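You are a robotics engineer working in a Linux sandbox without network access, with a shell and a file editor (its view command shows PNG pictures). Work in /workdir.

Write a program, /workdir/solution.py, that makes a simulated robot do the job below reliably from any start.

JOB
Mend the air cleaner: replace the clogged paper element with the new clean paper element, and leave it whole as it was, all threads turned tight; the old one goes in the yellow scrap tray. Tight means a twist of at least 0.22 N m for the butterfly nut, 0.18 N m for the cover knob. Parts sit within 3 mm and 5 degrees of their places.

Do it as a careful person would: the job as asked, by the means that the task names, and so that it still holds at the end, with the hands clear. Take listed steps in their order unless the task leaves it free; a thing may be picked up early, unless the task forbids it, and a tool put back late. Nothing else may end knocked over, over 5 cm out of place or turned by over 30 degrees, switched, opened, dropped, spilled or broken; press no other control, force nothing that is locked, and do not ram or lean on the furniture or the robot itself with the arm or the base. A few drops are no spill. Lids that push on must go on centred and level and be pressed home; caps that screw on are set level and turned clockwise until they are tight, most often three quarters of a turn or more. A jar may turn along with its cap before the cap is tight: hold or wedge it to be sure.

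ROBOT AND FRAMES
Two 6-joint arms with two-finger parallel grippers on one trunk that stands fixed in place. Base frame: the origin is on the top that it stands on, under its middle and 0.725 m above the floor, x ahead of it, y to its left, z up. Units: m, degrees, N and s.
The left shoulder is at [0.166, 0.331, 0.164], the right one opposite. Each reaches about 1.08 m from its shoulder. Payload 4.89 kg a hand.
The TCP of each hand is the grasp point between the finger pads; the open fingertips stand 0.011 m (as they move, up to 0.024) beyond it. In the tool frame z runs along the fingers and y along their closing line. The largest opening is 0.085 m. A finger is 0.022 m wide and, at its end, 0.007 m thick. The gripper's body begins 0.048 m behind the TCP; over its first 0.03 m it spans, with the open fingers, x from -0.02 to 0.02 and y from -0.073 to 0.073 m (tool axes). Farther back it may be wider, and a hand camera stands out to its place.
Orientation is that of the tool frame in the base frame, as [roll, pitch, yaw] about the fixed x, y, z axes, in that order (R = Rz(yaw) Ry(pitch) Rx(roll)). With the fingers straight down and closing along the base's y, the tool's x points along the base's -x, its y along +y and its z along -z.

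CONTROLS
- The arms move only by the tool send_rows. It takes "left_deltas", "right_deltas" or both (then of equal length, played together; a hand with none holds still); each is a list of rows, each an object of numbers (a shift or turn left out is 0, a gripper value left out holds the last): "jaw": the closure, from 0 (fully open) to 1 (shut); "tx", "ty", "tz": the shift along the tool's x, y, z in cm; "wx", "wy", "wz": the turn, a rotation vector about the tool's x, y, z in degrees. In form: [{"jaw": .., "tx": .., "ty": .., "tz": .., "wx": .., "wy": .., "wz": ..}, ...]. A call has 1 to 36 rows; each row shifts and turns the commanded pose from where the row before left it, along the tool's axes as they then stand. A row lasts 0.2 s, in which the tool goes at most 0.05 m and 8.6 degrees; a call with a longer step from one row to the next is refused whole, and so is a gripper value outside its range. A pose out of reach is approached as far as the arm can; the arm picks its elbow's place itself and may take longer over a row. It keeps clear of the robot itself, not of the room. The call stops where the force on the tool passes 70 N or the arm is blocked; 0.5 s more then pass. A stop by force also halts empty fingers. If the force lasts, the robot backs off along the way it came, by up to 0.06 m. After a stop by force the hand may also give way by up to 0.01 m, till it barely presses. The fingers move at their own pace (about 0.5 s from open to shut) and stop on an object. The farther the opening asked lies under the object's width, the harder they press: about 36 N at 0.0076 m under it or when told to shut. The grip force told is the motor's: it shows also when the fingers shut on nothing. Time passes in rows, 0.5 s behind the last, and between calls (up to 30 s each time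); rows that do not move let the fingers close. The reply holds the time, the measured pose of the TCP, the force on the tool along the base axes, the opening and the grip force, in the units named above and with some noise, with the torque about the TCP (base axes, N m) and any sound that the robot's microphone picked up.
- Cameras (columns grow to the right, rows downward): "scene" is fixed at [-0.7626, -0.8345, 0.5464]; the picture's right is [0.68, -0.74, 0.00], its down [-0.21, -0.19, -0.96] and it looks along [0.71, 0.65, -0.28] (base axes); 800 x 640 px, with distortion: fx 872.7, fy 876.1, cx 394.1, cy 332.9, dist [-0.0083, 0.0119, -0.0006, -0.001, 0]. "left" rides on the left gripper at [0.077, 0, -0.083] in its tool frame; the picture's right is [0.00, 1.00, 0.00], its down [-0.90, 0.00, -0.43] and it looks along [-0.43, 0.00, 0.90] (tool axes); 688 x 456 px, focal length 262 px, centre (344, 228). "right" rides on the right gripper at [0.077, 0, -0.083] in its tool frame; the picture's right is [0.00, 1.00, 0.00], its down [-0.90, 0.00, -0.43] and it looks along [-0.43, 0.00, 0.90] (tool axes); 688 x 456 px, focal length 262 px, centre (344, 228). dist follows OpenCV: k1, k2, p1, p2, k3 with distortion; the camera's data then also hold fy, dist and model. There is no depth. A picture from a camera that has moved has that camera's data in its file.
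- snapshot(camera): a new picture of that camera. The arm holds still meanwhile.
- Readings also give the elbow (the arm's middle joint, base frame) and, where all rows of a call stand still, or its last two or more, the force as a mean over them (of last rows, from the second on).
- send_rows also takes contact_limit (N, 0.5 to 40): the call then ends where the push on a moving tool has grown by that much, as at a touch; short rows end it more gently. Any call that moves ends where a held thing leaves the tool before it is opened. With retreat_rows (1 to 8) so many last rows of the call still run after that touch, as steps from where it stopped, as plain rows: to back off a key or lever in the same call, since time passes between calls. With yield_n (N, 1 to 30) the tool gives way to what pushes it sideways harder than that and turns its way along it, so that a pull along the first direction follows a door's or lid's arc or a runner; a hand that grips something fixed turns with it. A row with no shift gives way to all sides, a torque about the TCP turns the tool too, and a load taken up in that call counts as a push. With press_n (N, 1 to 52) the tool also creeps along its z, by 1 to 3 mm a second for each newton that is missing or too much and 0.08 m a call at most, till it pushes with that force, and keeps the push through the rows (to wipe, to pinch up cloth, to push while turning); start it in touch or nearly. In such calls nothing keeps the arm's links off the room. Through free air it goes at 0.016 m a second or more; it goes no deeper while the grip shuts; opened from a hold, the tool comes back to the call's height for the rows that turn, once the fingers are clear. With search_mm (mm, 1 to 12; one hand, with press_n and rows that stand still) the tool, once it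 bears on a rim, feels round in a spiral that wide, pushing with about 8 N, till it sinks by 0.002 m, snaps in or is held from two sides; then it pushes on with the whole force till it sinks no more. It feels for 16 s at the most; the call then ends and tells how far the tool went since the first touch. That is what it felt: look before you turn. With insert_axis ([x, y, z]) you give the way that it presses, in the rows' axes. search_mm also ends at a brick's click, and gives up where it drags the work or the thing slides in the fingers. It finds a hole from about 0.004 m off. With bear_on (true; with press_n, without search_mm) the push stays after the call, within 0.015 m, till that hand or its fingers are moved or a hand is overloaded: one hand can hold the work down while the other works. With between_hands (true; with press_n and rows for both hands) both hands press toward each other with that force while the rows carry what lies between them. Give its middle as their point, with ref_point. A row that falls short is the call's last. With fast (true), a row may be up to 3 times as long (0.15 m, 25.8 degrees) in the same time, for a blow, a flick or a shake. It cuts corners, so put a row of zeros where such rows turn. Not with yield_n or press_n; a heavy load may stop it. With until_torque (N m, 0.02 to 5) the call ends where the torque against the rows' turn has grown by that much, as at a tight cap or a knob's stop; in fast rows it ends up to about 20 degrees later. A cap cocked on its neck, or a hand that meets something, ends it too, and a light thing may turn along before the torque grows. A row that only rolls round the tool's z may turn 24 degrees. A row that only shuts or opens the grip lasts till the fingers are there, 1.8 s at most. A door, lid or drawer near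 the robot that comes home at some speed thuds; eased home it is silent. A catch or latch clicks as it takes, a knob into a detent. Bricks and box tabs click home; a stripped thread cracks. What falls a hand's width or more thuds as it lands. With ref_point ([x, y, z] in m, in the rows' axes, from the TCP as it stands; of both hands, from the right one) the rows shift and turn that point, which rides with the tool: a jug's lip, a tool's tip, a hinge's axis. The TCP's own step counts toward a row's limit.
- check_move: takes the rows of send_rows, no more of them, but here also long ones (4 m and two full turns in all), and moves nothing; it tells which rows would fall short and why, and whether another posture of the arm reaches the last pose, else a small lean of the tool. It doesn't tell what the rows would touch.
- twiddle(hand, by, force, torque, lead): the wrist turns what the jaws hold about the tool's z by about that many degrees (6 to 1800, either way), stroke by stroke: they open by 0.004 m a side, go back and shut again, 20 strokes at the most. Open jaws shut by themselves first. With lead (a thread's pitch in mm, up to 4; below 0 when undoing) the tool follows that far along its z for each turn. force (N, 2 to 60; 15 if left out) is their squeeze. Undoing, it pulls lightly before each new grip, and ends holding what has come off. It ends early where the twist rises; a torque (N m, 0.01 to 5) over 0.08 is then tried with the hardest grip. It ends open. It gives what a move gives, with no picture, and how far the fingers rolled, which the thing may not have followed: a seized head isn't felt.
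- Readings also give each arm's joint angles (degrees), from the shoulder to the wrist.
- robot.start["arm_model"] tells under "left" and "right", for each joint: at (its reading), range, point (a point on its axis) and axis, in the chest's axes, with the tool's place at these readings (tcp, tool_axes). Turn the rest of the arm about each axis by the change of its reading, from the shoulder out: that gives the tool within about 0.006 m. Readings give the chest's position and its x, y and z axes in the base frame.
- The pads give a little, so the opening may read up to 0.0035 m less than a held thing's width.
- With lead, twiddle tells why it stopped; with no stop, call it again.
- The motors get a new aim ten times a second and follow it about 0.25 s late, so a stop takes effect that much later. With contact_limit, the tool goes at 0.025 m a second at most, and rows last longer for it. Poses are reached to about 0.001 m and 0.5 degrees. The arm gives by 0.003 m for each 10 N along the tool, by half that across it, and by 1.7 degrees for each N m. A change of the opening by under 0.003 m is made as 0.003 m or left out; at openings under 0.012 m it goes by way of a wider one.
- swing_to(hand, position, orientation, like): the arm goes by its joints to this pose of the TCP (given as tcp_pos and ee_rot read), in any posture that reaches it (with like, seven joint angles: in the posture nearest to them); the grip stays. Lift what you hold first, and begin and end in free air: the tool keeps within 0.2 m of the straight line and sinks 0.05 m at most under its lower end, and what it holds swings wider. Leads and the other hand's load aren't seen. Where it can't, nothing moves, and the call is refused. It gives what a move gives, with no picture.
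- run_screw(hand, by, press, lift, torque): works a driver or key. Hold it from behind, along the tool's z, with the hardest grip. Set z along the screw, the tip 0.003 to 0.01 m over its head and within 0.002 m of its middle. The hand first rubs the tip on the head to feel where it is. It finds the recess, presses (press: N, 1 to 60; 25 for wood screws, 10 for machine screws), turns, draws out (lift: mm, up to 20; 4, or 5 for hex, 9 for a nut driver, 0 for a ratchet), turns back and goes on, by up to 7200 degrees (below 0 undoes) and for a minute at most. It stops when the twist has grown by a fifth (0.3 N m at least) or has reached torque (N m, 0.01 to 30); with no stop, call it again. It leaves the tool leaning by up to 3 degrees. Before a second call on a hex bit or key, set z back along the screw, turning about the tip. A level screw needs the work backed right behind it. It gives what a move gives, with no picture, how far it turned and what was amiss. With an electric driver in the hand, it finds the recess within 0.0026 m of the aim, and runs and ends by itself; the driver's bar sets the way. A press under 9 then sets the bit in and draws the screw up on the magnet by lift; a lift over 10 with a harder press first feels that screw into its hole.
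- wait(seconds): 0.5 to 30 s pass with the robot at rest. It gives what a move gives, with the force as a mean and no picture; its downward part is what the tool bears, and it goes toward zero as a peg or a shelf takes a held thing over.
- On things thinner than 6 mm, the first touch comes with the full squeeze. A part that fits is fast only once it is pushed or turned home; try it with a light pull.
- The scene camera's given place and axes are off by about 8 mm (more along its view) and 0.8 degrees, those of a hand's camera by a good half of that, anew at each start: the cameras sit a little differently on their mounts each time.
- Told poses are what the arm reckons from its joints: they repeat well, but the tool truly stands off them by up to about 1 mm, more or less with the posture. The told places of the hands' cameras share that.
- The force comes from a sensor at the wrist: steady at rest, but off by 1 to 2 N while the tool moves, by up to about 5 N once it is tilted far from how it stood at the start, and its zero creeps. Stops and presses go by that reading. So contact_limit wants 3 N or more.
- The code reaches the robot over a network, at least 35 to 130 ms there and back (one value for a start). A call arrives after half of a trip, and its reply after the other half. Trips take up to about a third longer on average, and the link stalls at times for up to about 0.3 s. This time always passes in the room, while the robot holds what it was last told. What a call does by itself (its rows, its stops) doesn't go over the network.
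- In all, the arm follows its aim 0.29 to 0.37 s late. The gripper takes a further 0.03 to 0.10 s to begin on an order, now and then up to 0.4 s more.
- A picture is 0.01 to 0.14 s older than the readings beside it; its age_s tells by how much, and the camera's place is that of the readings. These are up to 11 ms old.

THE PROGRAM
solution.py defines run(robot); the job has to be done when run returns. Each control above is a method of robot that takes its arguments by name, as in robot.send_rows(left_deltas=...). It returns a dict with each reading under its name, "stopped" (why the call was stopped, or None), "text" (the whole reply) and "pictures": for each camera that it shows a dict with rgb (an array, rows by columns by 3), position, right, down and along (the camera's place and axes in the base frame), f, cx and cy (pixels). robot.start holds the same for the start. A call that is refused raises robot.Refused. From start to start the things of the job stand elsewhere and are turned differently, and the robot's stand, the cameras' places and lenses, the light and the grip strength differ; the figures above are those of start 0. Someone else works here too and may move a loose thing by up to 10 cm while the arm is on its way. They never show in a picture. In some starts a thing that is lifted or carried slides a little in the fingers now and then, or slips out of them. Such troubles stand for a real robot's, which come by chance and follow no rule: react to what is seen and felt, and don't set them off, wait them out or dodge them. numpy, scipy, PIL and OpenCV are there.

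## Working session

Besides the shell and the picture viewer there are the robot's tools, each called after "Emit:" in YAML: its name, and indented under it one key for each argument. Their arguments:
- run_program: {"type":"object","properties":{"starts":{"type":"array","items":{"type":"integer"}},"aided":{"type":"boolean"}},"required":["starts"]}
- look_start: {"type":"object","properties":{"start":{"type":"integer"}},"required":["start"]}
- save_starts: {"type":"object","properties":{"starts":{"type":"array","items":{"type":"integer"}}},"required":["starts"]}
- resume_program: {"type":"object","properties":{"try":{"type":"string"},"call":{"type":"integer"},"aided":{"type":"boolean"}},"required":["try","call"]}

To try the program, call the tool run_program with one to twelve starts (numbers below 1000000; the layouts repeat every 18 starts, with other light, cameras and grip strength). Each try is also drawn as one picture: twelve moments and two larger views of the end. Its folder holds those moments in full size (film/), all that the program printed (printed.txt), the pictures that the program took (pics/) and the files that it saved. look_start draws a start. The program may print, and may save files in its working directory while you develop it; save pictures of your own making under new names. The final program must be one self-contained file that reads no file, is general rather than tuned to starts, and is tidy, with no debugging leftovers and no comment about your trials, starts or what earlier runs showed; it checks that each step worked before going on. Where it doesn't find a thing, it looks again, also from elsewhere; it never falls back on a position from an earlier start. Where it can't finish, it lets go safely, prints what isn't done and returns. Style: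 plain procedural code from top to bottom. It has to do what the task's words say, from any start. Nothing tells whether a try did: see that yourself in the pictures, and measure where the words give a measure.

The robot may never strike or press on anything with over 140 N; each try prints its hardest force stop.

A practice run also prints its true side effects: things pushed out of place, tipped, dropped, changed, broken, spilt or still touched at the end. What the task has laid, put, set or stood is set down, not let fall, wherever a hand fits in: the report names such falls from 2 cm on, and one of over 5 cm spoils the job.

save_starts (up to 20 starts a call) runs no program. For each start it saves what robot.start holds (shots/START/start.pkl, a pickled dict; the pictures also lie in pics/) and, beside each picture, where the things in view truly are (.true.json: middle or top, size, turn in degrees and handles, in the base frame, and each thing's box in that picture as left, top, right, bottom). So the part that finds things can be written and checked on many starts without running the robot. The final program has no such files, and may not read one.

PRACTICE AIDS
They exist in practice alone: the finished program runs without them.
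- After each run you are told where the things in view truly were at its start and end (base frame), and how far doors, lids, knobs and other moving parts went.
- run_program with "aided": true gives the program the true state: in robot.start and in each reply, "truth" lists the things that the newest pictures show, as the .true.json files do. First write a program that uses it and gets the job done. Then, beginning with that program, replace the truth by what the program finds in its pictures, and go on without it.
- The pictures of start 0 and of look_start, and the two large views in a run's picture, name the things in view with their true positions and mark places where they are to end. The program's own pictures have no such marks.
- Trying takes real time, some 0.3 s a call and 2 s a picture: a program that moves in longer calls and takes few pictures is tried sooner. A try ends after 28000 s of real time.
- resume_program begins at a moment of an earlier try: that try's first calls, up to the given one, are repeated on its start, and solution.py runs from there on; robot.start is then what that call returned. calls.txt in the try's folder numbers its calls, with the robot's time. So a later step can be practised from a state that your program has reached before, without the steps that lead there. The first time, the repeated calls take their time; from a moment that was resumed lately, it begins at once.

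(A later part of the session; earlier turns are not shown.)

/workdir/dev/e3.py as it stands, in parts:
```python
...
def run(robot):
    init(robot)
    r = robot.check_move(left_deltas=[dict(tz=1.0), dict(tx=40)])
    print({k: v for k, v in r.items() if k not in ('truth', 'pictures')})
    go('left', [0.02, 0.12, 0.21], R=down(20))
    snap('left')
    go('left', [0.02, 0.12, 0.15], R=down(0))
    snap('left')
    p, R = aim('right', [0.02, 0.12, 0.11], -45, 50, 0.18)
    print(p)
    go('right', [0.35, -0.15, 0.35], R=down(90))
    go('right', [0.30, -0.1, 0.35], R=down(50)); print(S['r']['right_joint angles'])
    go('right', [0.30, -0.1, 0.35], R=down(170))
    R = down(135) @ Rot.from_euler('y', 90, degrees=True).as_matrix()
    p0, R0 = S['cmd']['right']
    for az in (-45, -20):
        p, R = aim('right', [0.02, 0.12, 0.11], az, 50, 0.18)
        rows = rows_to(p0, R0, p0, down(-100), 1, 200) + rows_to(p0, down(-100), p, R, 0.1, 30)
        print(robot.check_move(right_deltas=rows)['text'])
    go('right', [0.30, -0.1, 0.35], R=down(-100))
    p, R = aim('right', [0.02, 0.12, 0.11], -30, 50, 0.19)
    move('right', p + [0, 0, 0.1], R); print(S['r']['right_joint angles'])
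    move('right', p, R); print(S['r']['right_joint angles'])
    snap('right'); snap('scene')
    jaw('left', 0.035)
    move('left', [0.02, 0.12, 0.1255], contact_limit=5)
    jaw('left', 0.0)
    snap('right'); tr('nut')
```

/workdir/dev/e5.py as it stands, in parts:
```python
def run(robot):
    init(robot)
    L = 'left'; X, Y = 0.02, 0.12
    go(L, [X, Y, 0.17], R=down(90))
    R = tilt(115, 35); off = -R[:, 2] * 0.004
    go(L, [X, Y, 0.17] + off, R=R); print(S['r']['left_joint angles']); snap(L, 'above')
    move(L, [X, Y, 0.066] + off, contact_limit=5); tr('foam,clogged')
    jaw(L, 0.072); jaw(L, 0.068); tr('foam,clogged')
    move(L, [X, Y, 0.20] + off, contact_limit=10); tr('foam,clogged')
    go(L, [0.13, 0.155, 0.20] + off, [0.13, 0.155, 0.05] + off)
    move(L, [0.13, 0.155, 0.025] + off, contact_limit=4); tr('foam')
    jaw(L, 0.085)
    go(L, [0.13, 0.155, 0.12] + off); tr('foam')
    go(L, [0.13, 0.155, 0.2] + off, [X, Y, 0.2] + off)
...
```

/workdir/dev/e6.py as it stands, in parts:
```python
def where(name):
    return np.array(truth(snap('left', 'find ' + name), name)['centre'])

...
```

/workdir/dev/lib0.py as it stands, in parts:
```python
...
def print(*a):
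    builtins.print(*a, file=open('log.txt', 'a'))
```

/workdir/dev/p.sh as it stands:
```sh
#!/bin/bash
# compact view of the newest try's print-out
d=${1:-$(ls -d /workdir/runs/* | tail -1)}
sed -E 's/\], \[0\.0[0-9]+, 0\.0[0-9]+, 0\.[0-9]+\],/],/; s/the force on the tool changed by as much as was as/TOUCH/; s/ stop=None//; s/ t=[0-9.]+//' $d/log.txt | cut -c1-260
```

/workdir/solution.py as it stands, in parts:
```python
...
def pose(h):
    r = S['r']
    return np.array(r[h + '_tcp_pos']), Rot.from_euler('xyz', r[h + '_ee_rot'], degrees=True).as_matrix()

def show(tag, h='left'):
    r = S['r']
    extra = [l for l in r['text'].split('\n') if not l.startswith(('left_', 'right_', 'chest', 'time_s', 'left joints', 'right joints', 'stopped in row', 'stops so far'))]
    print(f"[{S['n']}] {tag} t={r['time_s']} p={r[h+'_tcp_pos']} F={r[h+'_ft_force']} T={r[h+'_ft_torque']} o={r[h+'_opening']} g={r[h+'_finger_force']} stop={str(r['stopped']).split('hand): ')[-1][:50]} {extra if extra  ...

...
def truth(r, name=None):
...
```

```bash
/workdir/dev/p.sh | sed -E 's/ T=\[[^,]*, [^,]*, / T=[/; s/ g=[0-9.]+//; s/^\[[0-9]+\] +(nut|knob|seal|cleaner cover)/   /' | tr -d '\n' | sed 's/\[\([0-9]*\)\] /\n\1 /g'
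```

```text
1 move left [0.02  0.12  0.106] p=[0.0204, 0.1189, 0.1159] F=[-3.5, 4.6, 24.5] T=[0.03] o=0.0219     ([0.02, 0.12, 0.095], -88.0, 0, [0.091, 0.1])
3 jaw 0.045 p=[0.0203, 0.1189, 0.1158] F=[0.8, 0.4, -0.4] T=[0.03] o=0.0449     ([0.02, 0.12, 0.096], -88.0, 0, [0.091, 0.1])
8 move left [ 0.14  -0.029  0.026] p=[0.1402, -0.0294, 0.0282] F=[0.8, -0.4, 0.0] T=[0.02] o=0.0449 
9 jaw 0 p=[0.1402, -0.0294, 0.0283] F=[0.9, -0.1, -0.3] T=[0.0] o=0.0156     ([0.02, 0.12, 0.162], -2.0, 0, [0.153, 0.17])
14 move left [0.02 0.12 0.12] p=[0.0201, 0.12, 0.1329] F=[1.8, 0.9, 0.9] T=[0.0] o=0.0156 stop=TOUCH     ([0.02, 0.12, 0.113], -2.0, 0, [0.105, 0.122])
16 move left [0.02   0.12   0.1309] p=[0.0201, 0.12, 0.1329] F=[1.2, 2.6, 6.4] T=[0.0] o=0.0156 
17 stroke 20.4 p=[0.0199, 0.12, 0.1325] F=[0.8, 2.4, 5.8] T=[0.06] o=0.0156     ([0.02, 0.12, 0.113], 178.0, 0, [0.104, 0.121])
20 stroke 20.2 p=[0.0197, 0.1201, 0.1315] F=[0.9, 1.7, 2.9] T=[0.03] o=0.0156     ([0.02, 0.12, 0.112], -2.0, 0, [0.104, 0.121])
23 stroke 19.8 p=[0.02, 0.1201, 0.1307] F=[1.0, 0.4, 2.8] T=[0.05] o=0.0156     ([0.02, 0.12, 0.112], 178.0, 0, [0.103, 0.12])
26 stroke 20.0 p=[0.0198, 0.12, 0.1306] F=[0.6, 1.0, 2.1] T=[0.03] o=0.0156     ([0.02, 0.12, 0.111], -2.0, 0, [0.103, 0.12])
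29 stroke 19.9 p=[0.02, 0.1199, 0.13] F=[0.1, 1.1, 2.5] T=[0.06] o=0.0156     ([0.02, 0.12, 0.111], 177.0, 0, [0.103, 0.12])
32 stroke 20.0 p=[0.0199, 0.1199, 0.1301] F=[1.4, 0.9, 3.8] T=[0.02] o=0.0156     ([0.02, 0.12, 0.111], -3.0, 0, [0.102, 0.119])
35 stroke 19.9 p=[0.0197, 0.1202, 0.1294] F=[0.8, 0.0, 2.8] T=[0.03] o=0.0156     ([0.02, 0.12, 0.11], 177.0, 0, [0.102, 0.119])
38 stroke 19.8 p=[0.0201, 0.1203, 0.1294] F=[1.6, 0.4, 3.5] T=[0.04] o=0.0156     ([0.02, 0.12, 0.11], -3.0, 0, [0.101, 0.118])
41 stroke 19.8 p=[0.0198, 0.12, 0.1286] F=[1.2, 0.7, 4.3] T=[0.04] o=0.0156     ([0.02, 0.12, 0.11], 177.0, 0, [0.101, 0.118])
44 stroke 19.8 p=[0.02, 0.12, 0.1279] F=[0.9, 2.0, 4.7] T=[0.03] o=0.0156     ([0.02, 0.12, 0.109], -3.0, 0, [0.101, 0.118])
47 stroke 20.1 p=[0.02, 0.1203, 0.128] F=[1.7, 0.1, 3.7] T=[0.01] o=0.0156     ([0.02, 0.12, 0.109], 177.0, 0, [0.1, 0.117])
50 stroke 20.1 p=[0.0198, 0.12, 0.1275] F=[2.0, -0.6, 0.5] T=[0.13] o=0.0156     ([0.02, 0.12, 0.108], -3.0, 0, [0.1, 0.117])
53 stroke -177.7 p=[0.0199, 0.1202, 0.1272] F=[1.0, -0.3, 1.5] T=[-0.1] o=0.0156 stop=the torque grew by the amount asked; the commanded     ([0.02, 0.12, 0.108], -21.0, 0, [0.1, 0.117])
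55 more -179.1 p=[0.0199, 0.1202, 0.1273] F=[2.1, -1.1, 0.5] T=[0.08] o=0.0156     ([0.02, 0.12, 0.108], -21.0, 0, [0.1, 0.117])
57 more 177.7 p=[0.02, 0.1202, 0.1273] F=[0.6, 0.3, 0.4] T=[0.24] o=0.016     ([0.02, 0.12, 0.108], -21.0, 0, [0.1, 0.117])
59 more 175.0 p=[0.02, 0.1202, 0.1272] F=[1.0, 0.2, 0.9] T=[0.26] o=0.016     ([0.02, 0.12, 0.108], -24.0, 0, [0.1, 0.117])
61 more 171.7 p=[0.0201, 0.1202, 0.1272] F=[1.2, 0.1, 0.1] T=[0.21] o=0.016     ([0.02, 0.12, 0.108], -26.0, 0, [0.1, 0.117])
63 more 169.1 p=[0.0202, 0.1201, 0.1272] F=[1.6, -0.8, 0.5] T=[0.28] o=0.0163     ([0.02, 0.12, 0.108], -27.0, 0, [0.1, 0.117])
65 more 165.9 p=[0.0202, 0.1201, 0.1272] F=[1.5, -0.7, -0.2] T=[0.17] o=0.0163     ([0.02, 0.12, 0.108], -27.0, 0, [0.1, 0.117])
67 jaw 0.06 p=[0.0202, 0.1202, 0.1271] F=[1.5, -0.1, -0.2] T=[0.01] o=0.06     ([0.02, 0.12, 0.108], -27.0, 0, [0.1, 0.117])
74 move left [ 0.35  -0.2    0.119] p=[0.356, -0.1932, 0.1201] F=[0.6, 0.0, 0.5] T=[0.02] o=0.06 
75 jaw 0 p=[0.3559, -0.1932, 0.1201] F=[0.3, 0.0, 0.2] T=[0.02] o=0.0393     ([0.357, -0.197, 0.055], -88.0, 0, [0.0, 0.11])    ([0.022, 0.116, 0.165], -88.0, 0, [0.11, 0.22])
82 move left [0.02 0.12 0.14] p=[0.0204, 0.1198, 0.1599] F=[0.8, 0.4, 1.5] T=[0.03] o=0.0393 stop=TOUCH     ([0.021, 0.116, 0.095], -88.0, 1, [0.039, 0.151])
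84 jaw 0.055 p=[0.0203, 0.1198, 0.1598] F=[0.8, 0.4, 1.0] T=[0.03] o=0.0556     ([0.02, 0.12, 0.095], -88.0, 5, [0.035, 0.155])
90 move left [ 0.33  -0.08   0.028] p=[0.3342, -0.0731, 0.029] F=[1.6, -0.1, 0.6] T=[0.03] o=0.0556 
91 jaw 0 p=[0.3342, -0.073, 0.0289] F=[1.4, 0.0, 0.5] T=[0.04] o=0.0316     ([0.336, -0.078, 0.01], -92.0, 0, [0.0, 0.019])    ([0.021, 0.125, 0.17], 58.0, 0, [0.16, 0.179])
98 move left [0.02 0.12 0.16] p=[0.0205, 0.1199, 0.1788] F=[1.7, 0.0, 2.5] T=[0.02] o=0.0316 stop=TOUCH     ([0.021, 0.125, 0.159], 58.0, 1, [0.15, 0.169])
100 move left [0.02   0.12   0.1768] p=[0.0205, 0.12, 0.1788] F=[1.0, 1.7, 7.7] T=[0.01] o=0.0316 
101 stroke -39.0 p=[0.0202, 0.1196, 0.1784] F=[2.1, 1.5, 6.6] T=[0.05] o=0.0316     ([0.016, 0.123, 0.159], 117.0, 4, [0.149, 0.17])
104 stroke -38.9 p=[0.0202, 0.1199, 0.1757] F=[1.9, -0.5, 0.1] T=[0.0] o=0.0313     ([0.019, 0.12, 0.158], 177.0, 6, [0.147, 0.169])
107 stroke -38.9 p=[0.021, 0.1206, 0.177] F=[2.3, 2.4, 4.4] T=[0.03] o=0.032     ([0.028, 0.115, 0.154], -63.0, 36, [0.134, 0.174])
110 stroke -39.0 p=[0.0201, 0.12, 0.1749] F=[1.4, 0.7, 0.2] T=[0.01] o=0.0     ([0.101, 0.036, 0.01], 146.0, 0, [0.0, 0.019])
113 stroke -39.0 p=[0.02, 0.1202, 0.1744] F=[1.4, 0.2, -0.4] T=[0.01] o=0.0     ([0.101, 0.036, 0.01], 146.0, 0, [0.0, 0.019])
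116 stroke -39.0 p=[0.0203, 0.12, 0.1735] F=[1.2, -0.4, 0.2] T=[0.02] o=0.0     ([0.101, 0.036, 0.01], 146.0, 0, [0.0, 0.019])
119 stroke -39.1 p=[0.0202, 0.1201, 0.1733] F=[2.4, 0.0, 0.4] T=[0.01] o=0.0     ([0.101, 0.036, 0.01], 146.0, 0, [0.0, 0.019])
122 stroke -39.0 p=[0.0199, 0.1202, 0.1725] F=[1.6, 0.2, 0.9] T=[0.01] o=0.0     ([0.101, 0.036, 0.01], 146.0, 0, [0.0, 0.019])
125 stroke -39.1 p=[0.0199, 0.1201, 0.1718] F=[1.4, 0.9, 0.3] T=[-0.01] o=0.0     ([0.101, 0.036, 0.01], 146.0, 0, [0.0, 0.019])
128 stroke -39.2 p=[0.0199, 0.1202, 0.1717] F=[1.4, -0.2, 0.0] T=[0.02] o=0.0     ([0.101, 0.036, 0.01], 146.0, 0, [0.0, 0.019])
131 stroke -38.9 p=[0.0202, 0.1201, 0.1708] F=[1.6, 0.2, -0.1] T=[0.01] o=0.0     ([0.101, 0.036, 0.01], 146.0, 0, [0.0, 0.019])
134 stroke -39.2 p=[0.0201, 0.12, 0.1708] F=[2.2, 0.5, -0.1] T=[0.0] o=0.0     ([0.101, 0.036, 0.01], 146.0, 0, [0.0, 0.019])
137 more -101.7 p=[0.0203, 0.12, 0.1707] F=[0.9, 0.1, 2.6] T=[0.0] o=0.0     ([0.101, 0.036, 0.01], 146.0, 0, [0.0, 0.019])
139 more -105.0 p=[0.0203, 0.1199, 0.1707] F=[1.3, 0.4, 3.1] T=[0.0] o=0.0     ([0.101, 0.036, 0.01], 146.0, 0, [0.0, 0.019])
141 more -107.7 p=[0.0204, 0.1198, 0.1707] F=[1.2, 1.1, 2.8] T=[0.01] o=0.0     ([0.101, 0.036, 0.01], 146.0, 0, [0.0, 0.019])
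143 more -111.0 p=[0.0204, 0.1196, 0.1708] F=[1.1, 0.7, 2.5] T=[0.01] o=0.0     ([0.101, 0.036, 0.01], 146.0, 0, [0.0, 0.019])
145 more -113.9 p=[0.0204, 0.1195, 0.1708] F=[0.2, 1.2, 3.1] T=[0.01] o=0.0     ([0.101, 0.036, 0.01], 146.0, 0, [0.0, 0.019])
147 more -116.8 p=[0.0204, 0.1194, 0.1708] F=[1.0, 0.6, 3.4] T=[0.03] o=0.0     ([0.101, 0.036, 0.01], 146.0, 0, [0.0, 0.019])
149 jaw 0.05 p=[0.0199, 0.1195, 0.1695] F=[1.3, 0.6, 0.1] T=[0.03] o=0.0503 
```

```bash
cd /workdir/dev
cat > geo.py <<'EOF'
import pickle, numpy as np, cv2, sys
from scipy.spatial.transform import Rotation as Rot
from scipy.optimize import least_squares
from scipy.ndimage import map_coordinates
sh=[]
for r in ('002','003','006','007','008','009','011'):
    for i,p in enumerate(pickle.load(open(f'/workdir/runs/{r}_start0/shots.pkl','rb'))):
        if p['cam']=='left': p['id']=(r,i); sh.append(p)
byid={p['id']:p for p in sh}
def cam(p,m):
    R=np.column_stack([p['right'],p['down'],p['along']])
    return p['position']+R@m[:3], R@Rot.from_rotvec(m[3:]).as_matrix()
def proj(p,m,P):
    c,R=cam(p,m); q=(P-c)@R
    return q[...,:2]/q[...,2:]*p['f']+[p['cx'],p['cy']]
def thing(p,n):
    t=p['truth']; t=t['things'] if isinstance(t,dict) else t
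    for x in t:
        if n in x['name']: return np.array(x['centre'][:2]+[x['foot_top_z'][0]])
A=np.linspace(0,2*np.pi,72,endpoint=False)
def circ(c,r,z,a=A): return c+np.column_stack([r*np.cos(a),r*np.sin(a),np.full(len(a),z)])
def edges(p,m,c,r,z,w):
    uv=proj(p,m,circ(c,r,z)); t=proj(p,m,circ(c,r,z,A+1e-3))-uv; t/=np.linalg.norm(t,axis=1)[:,None]; n=np.column_stack([-t[:,1],t[:,0]])
    s=np.arange(-w-1,w+1.01,.25); q=uv[:,None]+s[None,:,None]*n[:,None]
    im=cv2.GaussianBlur(p['rgb'].astype(np.float32),(0,0),.7)
    v=np.stack([map_coordinates(im[...,k],[q[...,1],q[...,0]],order=1) for k in range(3)],-1)
    g=np.linalg.norm(v[:,6:]-v[:,:-6],axis=2); s=s[3:-3]; k=g.argmax(1)
    ok=(k>0)&(k<len(s)-1)&(g.max(1)>12)
    return A[ok],(uv+s[k][:,None]*n)[ok],n[ok]
if __name__=='__main__':
    V=[(('002',0),'clean p'),(('002',6),'clean p'),(('003',6),'clean p'),(('006',27),'clogged'),(('006',28),'clogged'),(('007',0),'clogged'),(('007',1),'clogged'),(('007',9),'clean p'),(('006',0),'clean p'),(('006',1),'clean p')]
    x=np.array([-.004,0,0,0,0,0,.0285,.017,0,0,0,0])
    for w in (7,4,2,2):
        obs=[]
        for i,n in V:
            p=byid[i]; o=8 if n=='clogged' else 10; c=thing(p,n)
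            for k in (6,7): obs.append((p,c,o,k,*edges(p,x[:6],c+[x[o],x[o+1],0],x[k],.052,w)))
        f=lambda x:np.concatenate([((proj(p,x[:6],circ(c+[x[o],x[o+1],0],x[k],.052,a))-uv)*n).sum(1) for p,c,o,k,a,uv,n in obs])
        s=least_squares(f,x,loss='cauchy',f_scale=w/6,x_scale=1e-3); x=s.x
        print(np.round(x*1000,2),np.median(abs(s.fun)))
    np.save('m0.npy',x[:6])
EOF
python3 geo.py
cat > ov.py <<'EOF'
from geo import *
m=np.load('m0.npy')
M={'cleaner cover':[(45,0),(45,95),(20,95),(20,110),(3.3,110)],'knob':[(16,0),(16,16),(13,19)],'lid':[(33,0),(33,2),(14,2),(14,13),(4.6,13)],'seal':[(11,0),(11,9),(4.5,9)],'nut':[(8.5,0),(8.5,9),(4.2,9)],'foam':[(35.5,0),(35.5,46),(29.5,46),(29.5,0)],'clean p':[(35,0),(35,4),(28.5,52),(17,52)]}
L=[(('003',5),'cleaner cover'),(('002',3),'knob'),(('003',3),'knob'),(('006',25),'lid'),(('006',20),'seal'),(('006',15),'nut'),(('007',9),'foam'),(('002',6),'clean p')]
out=[]
for i,n in L:
    p=byid[i]; c=thing(p,n)
    pts=[proj(p,m,circ(c,r/1e3,z/1e3,A[::3])) for r,z in M[n]]; a=np.vstack(pts); ce=(a.min(0)+a.max(0))/2; h=max(np.ptp(a,axis=0).max()*.6,42); k=200/h
    W=np.array([[k,0,200-k*ce[0]],[0,k,200-k*ce[1]]]); im=cv2.warpAffine(p['rgb'],W,(400,400),flags=cv2.INTER_CUBIC)
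    im=(255*(im/255.)**.7).astype(np.uint8)
    for q in a: cv2.circle(im,tuple(np.round(W@[*q,1]).astype(int)),1,(0,255,255),-1)
    out.append(im)
cv2.imwrite('/tmp/m.png',np.vstack([np.hstack(out[:4]),np.hstack(out[4:])])[...,::-1])
EOF
python3 ov.py
```

```text
[-3.17  1.56 -4.47 -4.58 -2.13  0.98 28.92 18.01  0.73 -0.36  0.12 -0.33] 0.5851648871413996
[-3.72  1.43 -5.59 -5.8  -4.02  1.21 29.06 18.24  0.08 -0.63 -0.87 -0.98] 0.388780784734319
[-3.72  1.3  -5.69 -6.42 -4.17  1.14 28.99 18.26  0.09 -0.6  -0.85 -1.02] 0.31509368287739536
[-3.75  1.22 -5.68 -6.69 -4.16  1.27 29.   18.28  0.05 -0.57 -0.87 -1.02] 0.2700329943130877
```

View /tmp/m.png

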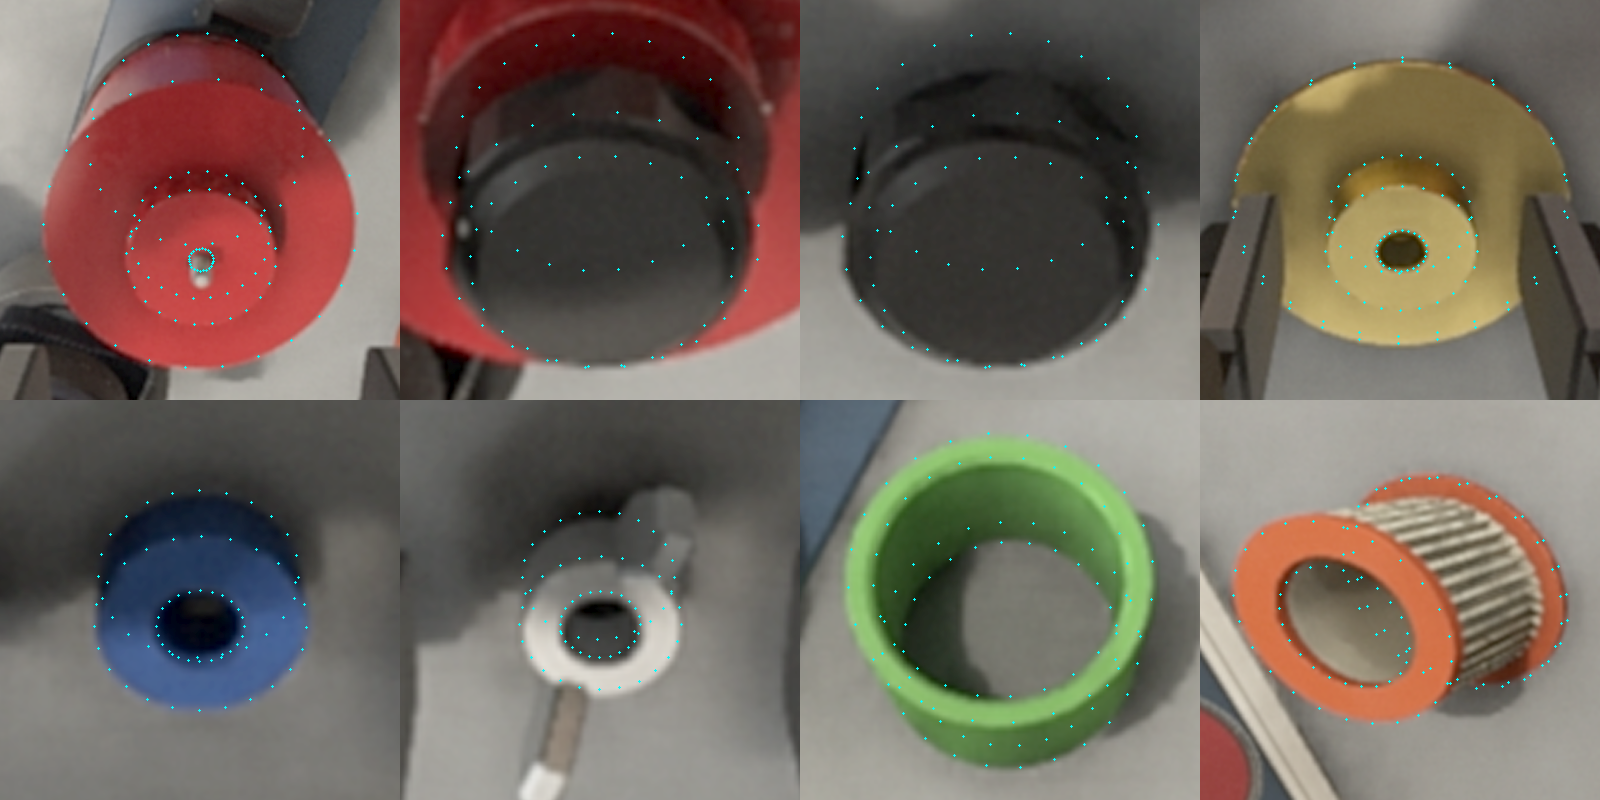

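```bash
cd /workdir/dev && cat > dims.py <<'EOF'
from geo import *
m=np.load('m0.npy')
def tri(obs):
    Aa=np.zeros((3,3)); b=np.zeros(3)
    for i,(u,v) in obs:
        p=byid[i]; c,R=cam(p,m); d=R@[(u-344)/p['f'],(v-228)/p['f'],1]; d/=np.linalg.norm(d); P=np.eye(3)-np.outer(d,d); Aa+=P; b+=P@c
    X=np.linalg.solve(Aa,b); return np.round(X,3),[np.round(proj(byid[i],m,X)-uv) for i,uv in obs]
def plane(i,uv,z):
    p=byid[i]; c,R=cam(p,m); d=R@[(uv[0]-344)/p['f'],(uv[1]-228)/p['f'],1]; return np.round(c+d*(z-c[2])/d[2],3)
a,b,c,d=('002',0),('002',1),('002',2),('002',3)
print('tip L',tri([(a,(217,65)),(b,(362,279)),(d,(370,341))]))
print('tip R',tri([(a,(205,113)),(b,(358,318)),(d,(367,394))]))
print('ring',tri([(b,(217,270)),(c,(181,315)),(d,(155,343))]))
print('plate',[plane(c,uv,0.004) for uv in [(346,17),(455,57)]],plane(('002',6),(973,143),.004),plane(('002',6),(1084-688,122),.004),plane(('002',6),(973-688,143),.004))
print('upright',tri([(c,(372,23)),(d,(1064-688,12)),(b,(1056-688,37))]))
print('leaf corner',plane(a,(364,155),0),plane(a,(538,308),.265),plane(a,(466,0),0))
print('table',plane(a,(97,15),0),plane(a,(62,245),0))
# circle dimensions, each view with its own small shift
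def dims(n,ids,cs):
    cs=np.array(cs,float).ravel()/1e3; x=np.r_[cs,np.zeros(2*len(ids))]; K=len(cs)//2; x0=x.copy()
    for w in (2.5,1.5,1.5):
        obs=[]
        for j,i in enumerate(ids):
            p=byid[i]; c=thing(p,n)
            for k in range(K): obs.append((p,c,2*K+2*j,2*k,*edges(p,m,c+[x[2*K+2*j],x[2*K+2*j+1],0],x[2*k],x[2*k+1],w)))
        f=lambda x:np.concatenate([((proj(p,m,circ(c+[x[o],x[o+1],0],x[k],x[k+1],a))-uv)*nn).sum(1) for p,c,o,k,a,uv,nn in obs]+[np.tile((x-x0)[2*K:]*100,20)])
        x=least_squares(f,x,loss='cauchy',f_scale=.25,x_scale=1e-3).x
    print(n,np.round(x[:2*K]*1e3,1).reshape(-1,2).tolist(),np.round(x[2*K:]*1e3,1))
dims('cleaner cover',[('002',1),('002',2),('002',3),('002',6),('003',5),('003',6)],[(45,95),(20,110)])
dims('lid',[('006',22),('006',25),('006',26),('009',6),('006',17)],[(33,2),(14,13),(4.6,13)])
dims('seal',[('006',20),('006',21),('006',17)],[(11,9),(4.5,9)])
dims('nut',[('006',15),('006',16),('003',9),('006',0)],[(8.5,9),(4.2,9)])
dims('foam',[('007',9),('007',5),('007',0),('006',27),('006',28)],[(35.5,44),(30.5,46)])
dims('knob',[('002',3),('002',2),('002',6),('003',3),('003',4)],[(15.5,17),(13,19)])
EOF
python3 dims.py; python3 -c "
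import json
print({(x['name'],tuple(x['size'])) for i in range(18) for x in json.load(open(f'/workdir/shots/{i}/pics/000_scene.true.json'))['things']})"
```

```text
tip L (array([0.07 , 0.028, 0.097]), [array([1., 0.]), array([-0., -1.]), array([-1.,  2.])])
tip R (array([ 0.082, -0.018,  0.111]), [array([ 5., -1.]), array([-1.,  1.]), array([-4.,  3.])])
ring (array([-0.078,  0.011,  0.128]), [array([-2., -2.]), array([-0.,  1.]), array([3., 1.])])
plate [array([-0.031,  0.253,  0.004]), array([0.069, 0.259, 0.004])] [-0.533  0.18   0.004] [-0.031  0.065  0.004] [0.07  0.064 0.004]
upright (array([-0.009,  0.251,  0.022]), [array([0., 1.]), array([ 2., -1.]), array([-1., -1.])])
leaf corner [0.272 0.014 0.   ] [0.419 0.013 0.265] [0.283 0.244 0.   ]
table [-0.126 -0.007  0.   ] [-0.136 -0.411  0.   ]
cleaner cover [[44.8, 94.8], [20.0, 109.5]] [-0.4 -0.6 -0.1 -0.9 -0.1 -0.3 -0.1 -0.2 -0.1 -0.7  0.4 -0.7]
lid [[32.8, 3.7], [13.7, 14.1], [4.4, 14.4]] [-0.4  0.1 -0.1  0.9 -0.1  0.6  0.5  0.3  0.1  0.3]
seal [[10.8, 9.2], [4.3, 9.1]] [-0.2  0.3 -0.3 -0.   0.1 -0.1]
nut [[8.2, 9.9], [4.3, 10.1]] [ 0.1 -0.2 -0.2 -0.2 -0.3 -0.   0.1  0.2]
foam [[35.3, 46.8], [29.7, 44.6]] [-0.1 -1.3 -0.1 -1.1 -0.2 -1.  -0.1  0.1 -0.1  0.1]
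knob [[15.5, 16.2], [15.5, 16.2]] [-0.  -0.4  0.1 -0.5 -0.  -0.2 -0.3 -0.6 -0.3 -0.5]
{('air scrap', (0.144, 0.114)), ('cover knob', (0.032, 0.03, 0.019)), ('cleaner cover', (0.09, 0.09, 0.11)), ('air cleaner leaflet', (0.42, 0.193, 0.265)), ('yellow scrap tray', (0.15, 0.12, 0.03)), ('clean paper element', (0.07, 0.07, 0.052))}
```

```bash
cd /workdir/dev && cat > a_head.py <<'EOF'
"""Replace the paper element of the air cleaner.

The left arm does the work and the right one is turned out of its way. The left hand's camera
is first calibrated on the cover; each part is then found by fitting its edges to a picture.

A hand pose is [x, y, z, heading, lean]: heading is the direction of the camera's side of the
hand, lean tips the fingers toward that side. Parts are placed by 4 x 4 frames that have their
origin in the middle of the foot and z along the bore. Units: m, degrees, N.
"""
from types import SimpleNamespace

import cv2
import numpy as np
from scipy.spatial.transform import Rotation

MM = 0.001
UP = np.array([0.0, 0.0, 1.0])
WIDE_OPEN = 0.085
STUD_TOP = 0.145
TRIES = 5

# Shapes in mm. tubes: (outer radius, inner radius, from z, to z); rims: (radius, z).
# seat: height of the foot when fitted; width: what the jaws read on it; squeeze: the opening
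# asked; grip: height of the TCP over the foot. The two lowest parts are taken with a leaning
# hand, as the stud would meet the palm of an upright one.
ELEMENT = SimpleNamespace(
    colour="orange", tubes=[(35, 18, 0, 4), (28, 18, 4, 48), (29, 18, 48, 52)],
    rims=[(29, 52), (18.1, 52), (35, 2)], seat=0.026, width=0.057, squeeze=0.052, grip=0.047, lean=35)
PARTS = {
    "knob": SimpleNamespace(
        colour="black", tubes=[(9, 0, 0, 6), (15.5, 0, 6, 17), (13, 0, 17, 19)],
        rims=[(15.5, 16.5), (15.5, 6)], seat=0.136, width=0.032, squeeze=0.0, grip=0.0275, lean=0),
    "cover": SimpleNamespace(
        colour="red", tubes=[(45, 0, 0, 95), (20, 0, 95, 110)],
        rims=[(45, 0), (45, 95), (20, 110)], seat=0.026, width=0.0395, squeeze=0.0, grip=0.1195, lean=0),
    "nut": SimpleNamespace(
        colour="steel", tubes=[(8.3, 4.2, 0, 9.5)],
        rims=[(8.3, 9.5), (4.2, 9.5)], seat=0.100, width=0.016, squeeze=0.0, grip=0.026, lean=0),
    "seal": SimpleNamespace(
        colour="blue", tubes=[(10.9, 4.3, 0, 9)],
        rims=[(10.9, 0), (10.9, 9), (4.3, 9)], seat=0.091, width=0.021, squeeze=0.017, grip=0.0255, lean=0),
    "lid": SimpleNamespace(
        colour="brass", tubes=[(33, 4.5, 0, 3), (14, 4.5, 3, 13)],
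        rims=[(33, 3), (14, 13), (4.5, 13)], seat=0.078, width=0.028, squeeze=0.0, grip=0.0285, lean=0),
    "foam": SimpleNamespace(
        colour="green", tubes=[(35.5, 29.7, 0, 46)],
        rims=[(35.5, 46), (29.7, 45), (35.5, 0), (29.7, 0)], seat=0.030, width=0.0705, squeeze=0.0695,
        grip=0.039, lean=35),
    "old element": ELEMENT,
    "new element": ELEMENT,
}
WING = [(8.3, 9.5), (13.5, 17), (19, 17), (19, 11), (8.3, 2)]  # outline of a wing in mm: (radius, z)
WING_HALF = 1.75
WING_LAG = 24  # with the jaws on the hub, the wings bear on the fingers at this angle
PITCH = 0.0008
STROKE = {"nut": 180, "knob": 240}
TIGHT = {"nut": 0.22, "knob": 0.18}

# Hue (middle and half width, degrees) and least saturation.
COLOURS = {"red": (357, 14, 0.5), "orange": (14, 13, 0.5), "brass": (44, 14, 0.35), "yellow": (45, 13, 0.6),
           "green": (108, 35, 0.35), "blue": (218, 22, 0.35)}
TRAY = np.array([0.15, 0.12, 0.03])
LEAFLET = SimpleNamespace(width=0.42, depth=0.193, height=0.265, slope=np.tan(np.radians(29.5)))


class Trouble(Exception):
    """A step did not work."""


# ---------------------------------------------------------------- geometry

def frame(point, axes=np.eye(3)):
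    result = np.eye(4)
    result[:3, :3], result[:3, 3] = axes, point
    return result


def turned(order, *angles):
    return Rotation.from_euler(order, [angles], degrees=True).as_matrix()[0]


def hand_frame(pose):
    return frame(pose[:3], turned("ZXY", pose[3], 180, pose[4]))


def carried(place, points):
    return np.asarray(points) @ place[:3, :3].T + place[:3, 3]


def bearing(vector):
    return np.degrees(np.arctan2(vector[1], vector[0]))


def nearest(angle, to, period=360):
    """The angle's equivalent that lies closest to another."""
    return to + (angle - to + period / 2) % period - period / 2


def raised(pose, by):
    return np.asarray(pose) + [0, 0, by, 0, 0]


def height_of(name):
    return PARTS[name].tubes[-1][3] * MM


def radius_of(name):
    return (WING[2][0] if name == "nut" else max(tube[0] for tube in PARTS[name].tubes)) * MM


def fingertip(opening):
    """How far the fingertips stand beyond the TCP."""
    return np.sqrt(0.058 ** 2 - (opening / 2 - 0.006) ** 2) - 0.034


def between(start, end, step, turn):
    """Poses from just after start to end, at most a step and a turn apart."""
    change = np.asarray(end) - start
    count = int(np.ceil(max(np.linalg.norm(change[:3]) / step, np.linalg.norm(change[3:]) / turn, 1)))
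    return [start + change * (i + 1) / count for i in range(count)]


EOF
cat > b_motion.py <<'EOF'
# ---------------------------------------------------------------- moving

def tool(s, hand="left"):
    return frame(s.reply[hand + "_tcp_pos"], turned("xyz", *s.reply[hand + "_ee_rot"]))


def opening(s):
    return s.reply["left_opening"]


def rows_through(start, poses):
    rows = []
    for pose in poses:
        end = hand_frame(pose)
        change = np.linalg.inv(start) @ end
        values = np.r_[change[:3, 3] * 100, Rotation.from_matrix(change[:3, :3]).as_rotvec(degrees=True)]
        rows.append(dict(zip(("tx", "ty", "tz", "wx", "wy", "wz"), values.tolist())))
        start = end
    return rows


def adopt_measured_pose(s):
    """Start anew from the readings, after a call that left the commanded pose unknown."""
    s.aim = tool(s)
    s.doubt = np.diag([1.5 * MM] * 3 + [np.radians(0.5)] * 3) ** 2
    heading = nearest(bearing(s.aim[:3, 1]) + 90, 180 - s.reply["left_joint angles"][0] + s.reply["left_joint angles"][6])
    s.pose = np.r_[s.aim[:3, 3], heading, bearing([-s.aim[2, 2], s.aim[2, 0]])]


def send(s, rows, end, **options):
    """Play rows that lead to the pose end; True if they ran out.

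    Rows count from the commanded pose, which is not told, so a Kalman filter follows it.
    """
    s.reply = s.robot.send_rows(left_deltas=rows, **options)
    if s.reply["stopped"] or "press_n" in options or "out of reach" in s.reply["text"]:
        adopt_measured_pose(s)
        return False
    spread = np.eye(6)
    spread[:3, 3:] = np.cross(end[:3] - s.aim[:3, 3], np.eye(3))
    s.doubt = spread @ s.doubt @ spread.T + np.diag([0.03 * MM] * 3 + [np.radians(0.005)] * 3) ** 2
    s.pose = np.array(end, float)
    for row in rows:
        shift = [row.get(key, 0) / 100 for key in ("tx", "ty", "tz")]
        twist = Rotation.from_rotvec([row.get(key, 0) for key in ("wx", "wy", "wz")], degrees=True)
        s.aim = s.aim @ frame(shift, twist.as_matrix())
    if not s.touching:
        seen = tool(s)
        miss = np.r_[seen[:3, 3] - s.aim[:3, 3], Rotation.from_matrix(seen[:3, :3] @ s.aim[:3, :3].T).as_rotvec()]
        gain = s.doubt @ np.linalg.inv(s.doubt + np.diag([0.6 * MM] * 3 + [np.radians(0.2)] * 3) ** 2)
        s.aim, s.doubt = nudged(s.aim, gain @ miss, s.aim[:3, 3]), s.doubt - gain @ s.doubt
    return True


def nudged(place, change, pivot):
    """A frame shifted by change[:3] and turned about the pivot by the rotation vector change[3:]."""
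    axes = Rotation.from_rotvec(change[3:]).as_matrix()
    return frame(pivot + change[:3] - axes @ pivot, axes) @ place


def move(s, *waypoints, step=0.03, **options):
    """Go through the waypoints in straight lines; True if nothing stopped the hand."""
    poses = [s.pose]
    for waypoint in waypoints:
        poses += between(poses[-1], waypoint, step, 7)
    for first in range(1, len(poses), 35):
        batch = poses[first:first + 35]
        if not send(s, rows_through(s.aim, batch) + [{}], batch[-1], **options):
            return False
    return True


def spin(s, by, pace=22.5, **options):
    """Turn the upright hand about its own axis, anticlockwise as seen from above."""
    count = max(1, int(np.ceil(abs(by) / pace)))
    return send(s, [{"wz": float(-by / count)}] * count, s.pose + [0, 0, 0, by, 0], **options)


def jaws(s, width):
    s.reply = s.robot.send_rows(left_deltas=[{"jaw": float(np.clip(1 - width / WIDE_OPEN, 0, 1))}, {}])


# ---------------------------------------------------------------- keeping clear

def box(middle, half, axes=np.eye(3), rounding=0.0):
    return np.r_[middle, half, rounding, axes.ravel()]


def rod(start, end, radius):
    along = np.subtract(end, start)
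    axes = turned("ZY", bearing(along), bearing([along[2], np.hypot(*along[:2])]))
    return box(np.add(start, end) / 2, [0, 0, np.linalg.norm(along) / 2], axes, radius)


def gaps(points, boxes):
    """Distance of each point from each box."""
    boxes = np.asarray(boxes)
    local = np.einsum("pbi,bij->pbj", points[:, None] - boxes[:, :3], boxes[:, 7:].reshape(-1, 3, 3))
    beyond = np.abs(local) - boxes[:, 3:6]
    return np.linalg.norm(np.maximum(beyond, 0), axis=2) + np.minimum(beyond.max(axis=2), 0) - boxes[:, 6]


def drum(place, radius, height):
    """Boxes that together fill a cylinder."""
    middle = carried(place, [0, 0, height / 2])
    return [box(middle, [0.95 * radius, 0.5 * radius, height / 2], place[:3, :3] @ turned("Z", angle))
            for angle in (0, 60, 120)]


def obstacles(s, *but):
    boxes = [one for name, group in s.fixtures.items() if name not in but for one in group]
    for name, place in s.places.items():
        if name not in but and name != s.holding:
            boxes += drum(place, radius_of(name), height_of(name))
    return np.array(boxes)


def arm_direction(s, wrist):
    """Bearing of the left arm's plane, and the wrist's distance along it."""
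    offset = wrist[:2] - s.shoulder[:2]
    along = np.sqrt(max(offset @ offset - 0.138 ** 2, 0))
    return bearing(offset) + bearing([along, 0.138]), along


def easy_heading(s, point):
    """The heading at which the last joint is in the middle of its range."""
    return 180 + arm_direction(s, point)[0]


def hand_balls(s, pose, width):
    """Balls (x, y, z, radius) that cover the hand with its camera and load, the wrist and the forearm."""
    hand = hand_frame(pose)
    tip = fingertip(width)
    balls = [(0, 0, -0.075, 0.026), (0, 0, -0.11, 0.042), (0, 0, -0.17, 0.045), (0, 0, -0.245, 0.06),
             (0.085, 0, -0.1, 0.03)]
    for side in (-1, 1):
        balls += [(0, side * (width / 2 + 0.003), tip - 0.008, 0.012), (0, side * (width / 2 + 0.008), tip - 0.035, 0.017),
                  (0, side * 0.052, -0.055, 0.024), (0, side * 0.045, -0.085, 0.026)]
    balls = np.array(balls)
    if s.holding:
        radius = radius_of(s.holding)
        rim = [(radius * np.cos(a), radius * np.sin(a), z) for a in np.arange(8) * np.pi / 4 for z in (0, height_of(s.holding))]
        balls = np.vstack([balls, np.c_[carried(s.held, rim), np.zeros(len(rim))]])
    balls[:, :3] = carried(hand, balls[:, :3])
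    wrist = carried(hand, [0, 0, -0.242])
    ahead, inward = turned("Z", arm_direction(s, wrist)[0])[:, :2].T
    link = np.cross(inward, hand[:3, 2])
    joint = wrist + 0.1 * link / np.linalg.norm(link)
    arm = [(joint - 0.01 * inward, 0.05), (joint + 0.07 * inward, 0.045), (joint + 0.14 * inward, 0.055),
           (joint + 0.127 * inward - 0.08 * ahead + 0.05 * UP, 0.05)]
    return np.vstack([balls] + [np.r_[middle, radius] for middle, radius in arm])


def clearance(s, poses, width, boxes):
    """The least gap that the hand and arm keep at these poses; negative if one is out of reach."""
    for pose in poses:
        direction, along = arm_direction(s, carried(hand_frame(pose), [0, 0, -0.242]))
        if not 0.19 < along < 0.87 or abs(pose[3] - 180 - direction) > 150:
            return -1.0
    balls = np.vstack([hand_balls(s, pose, width) for pose in poses])
    return (gaps(balls[:, :3], boxes).min(axis=1) - balls[:, 3]).min()


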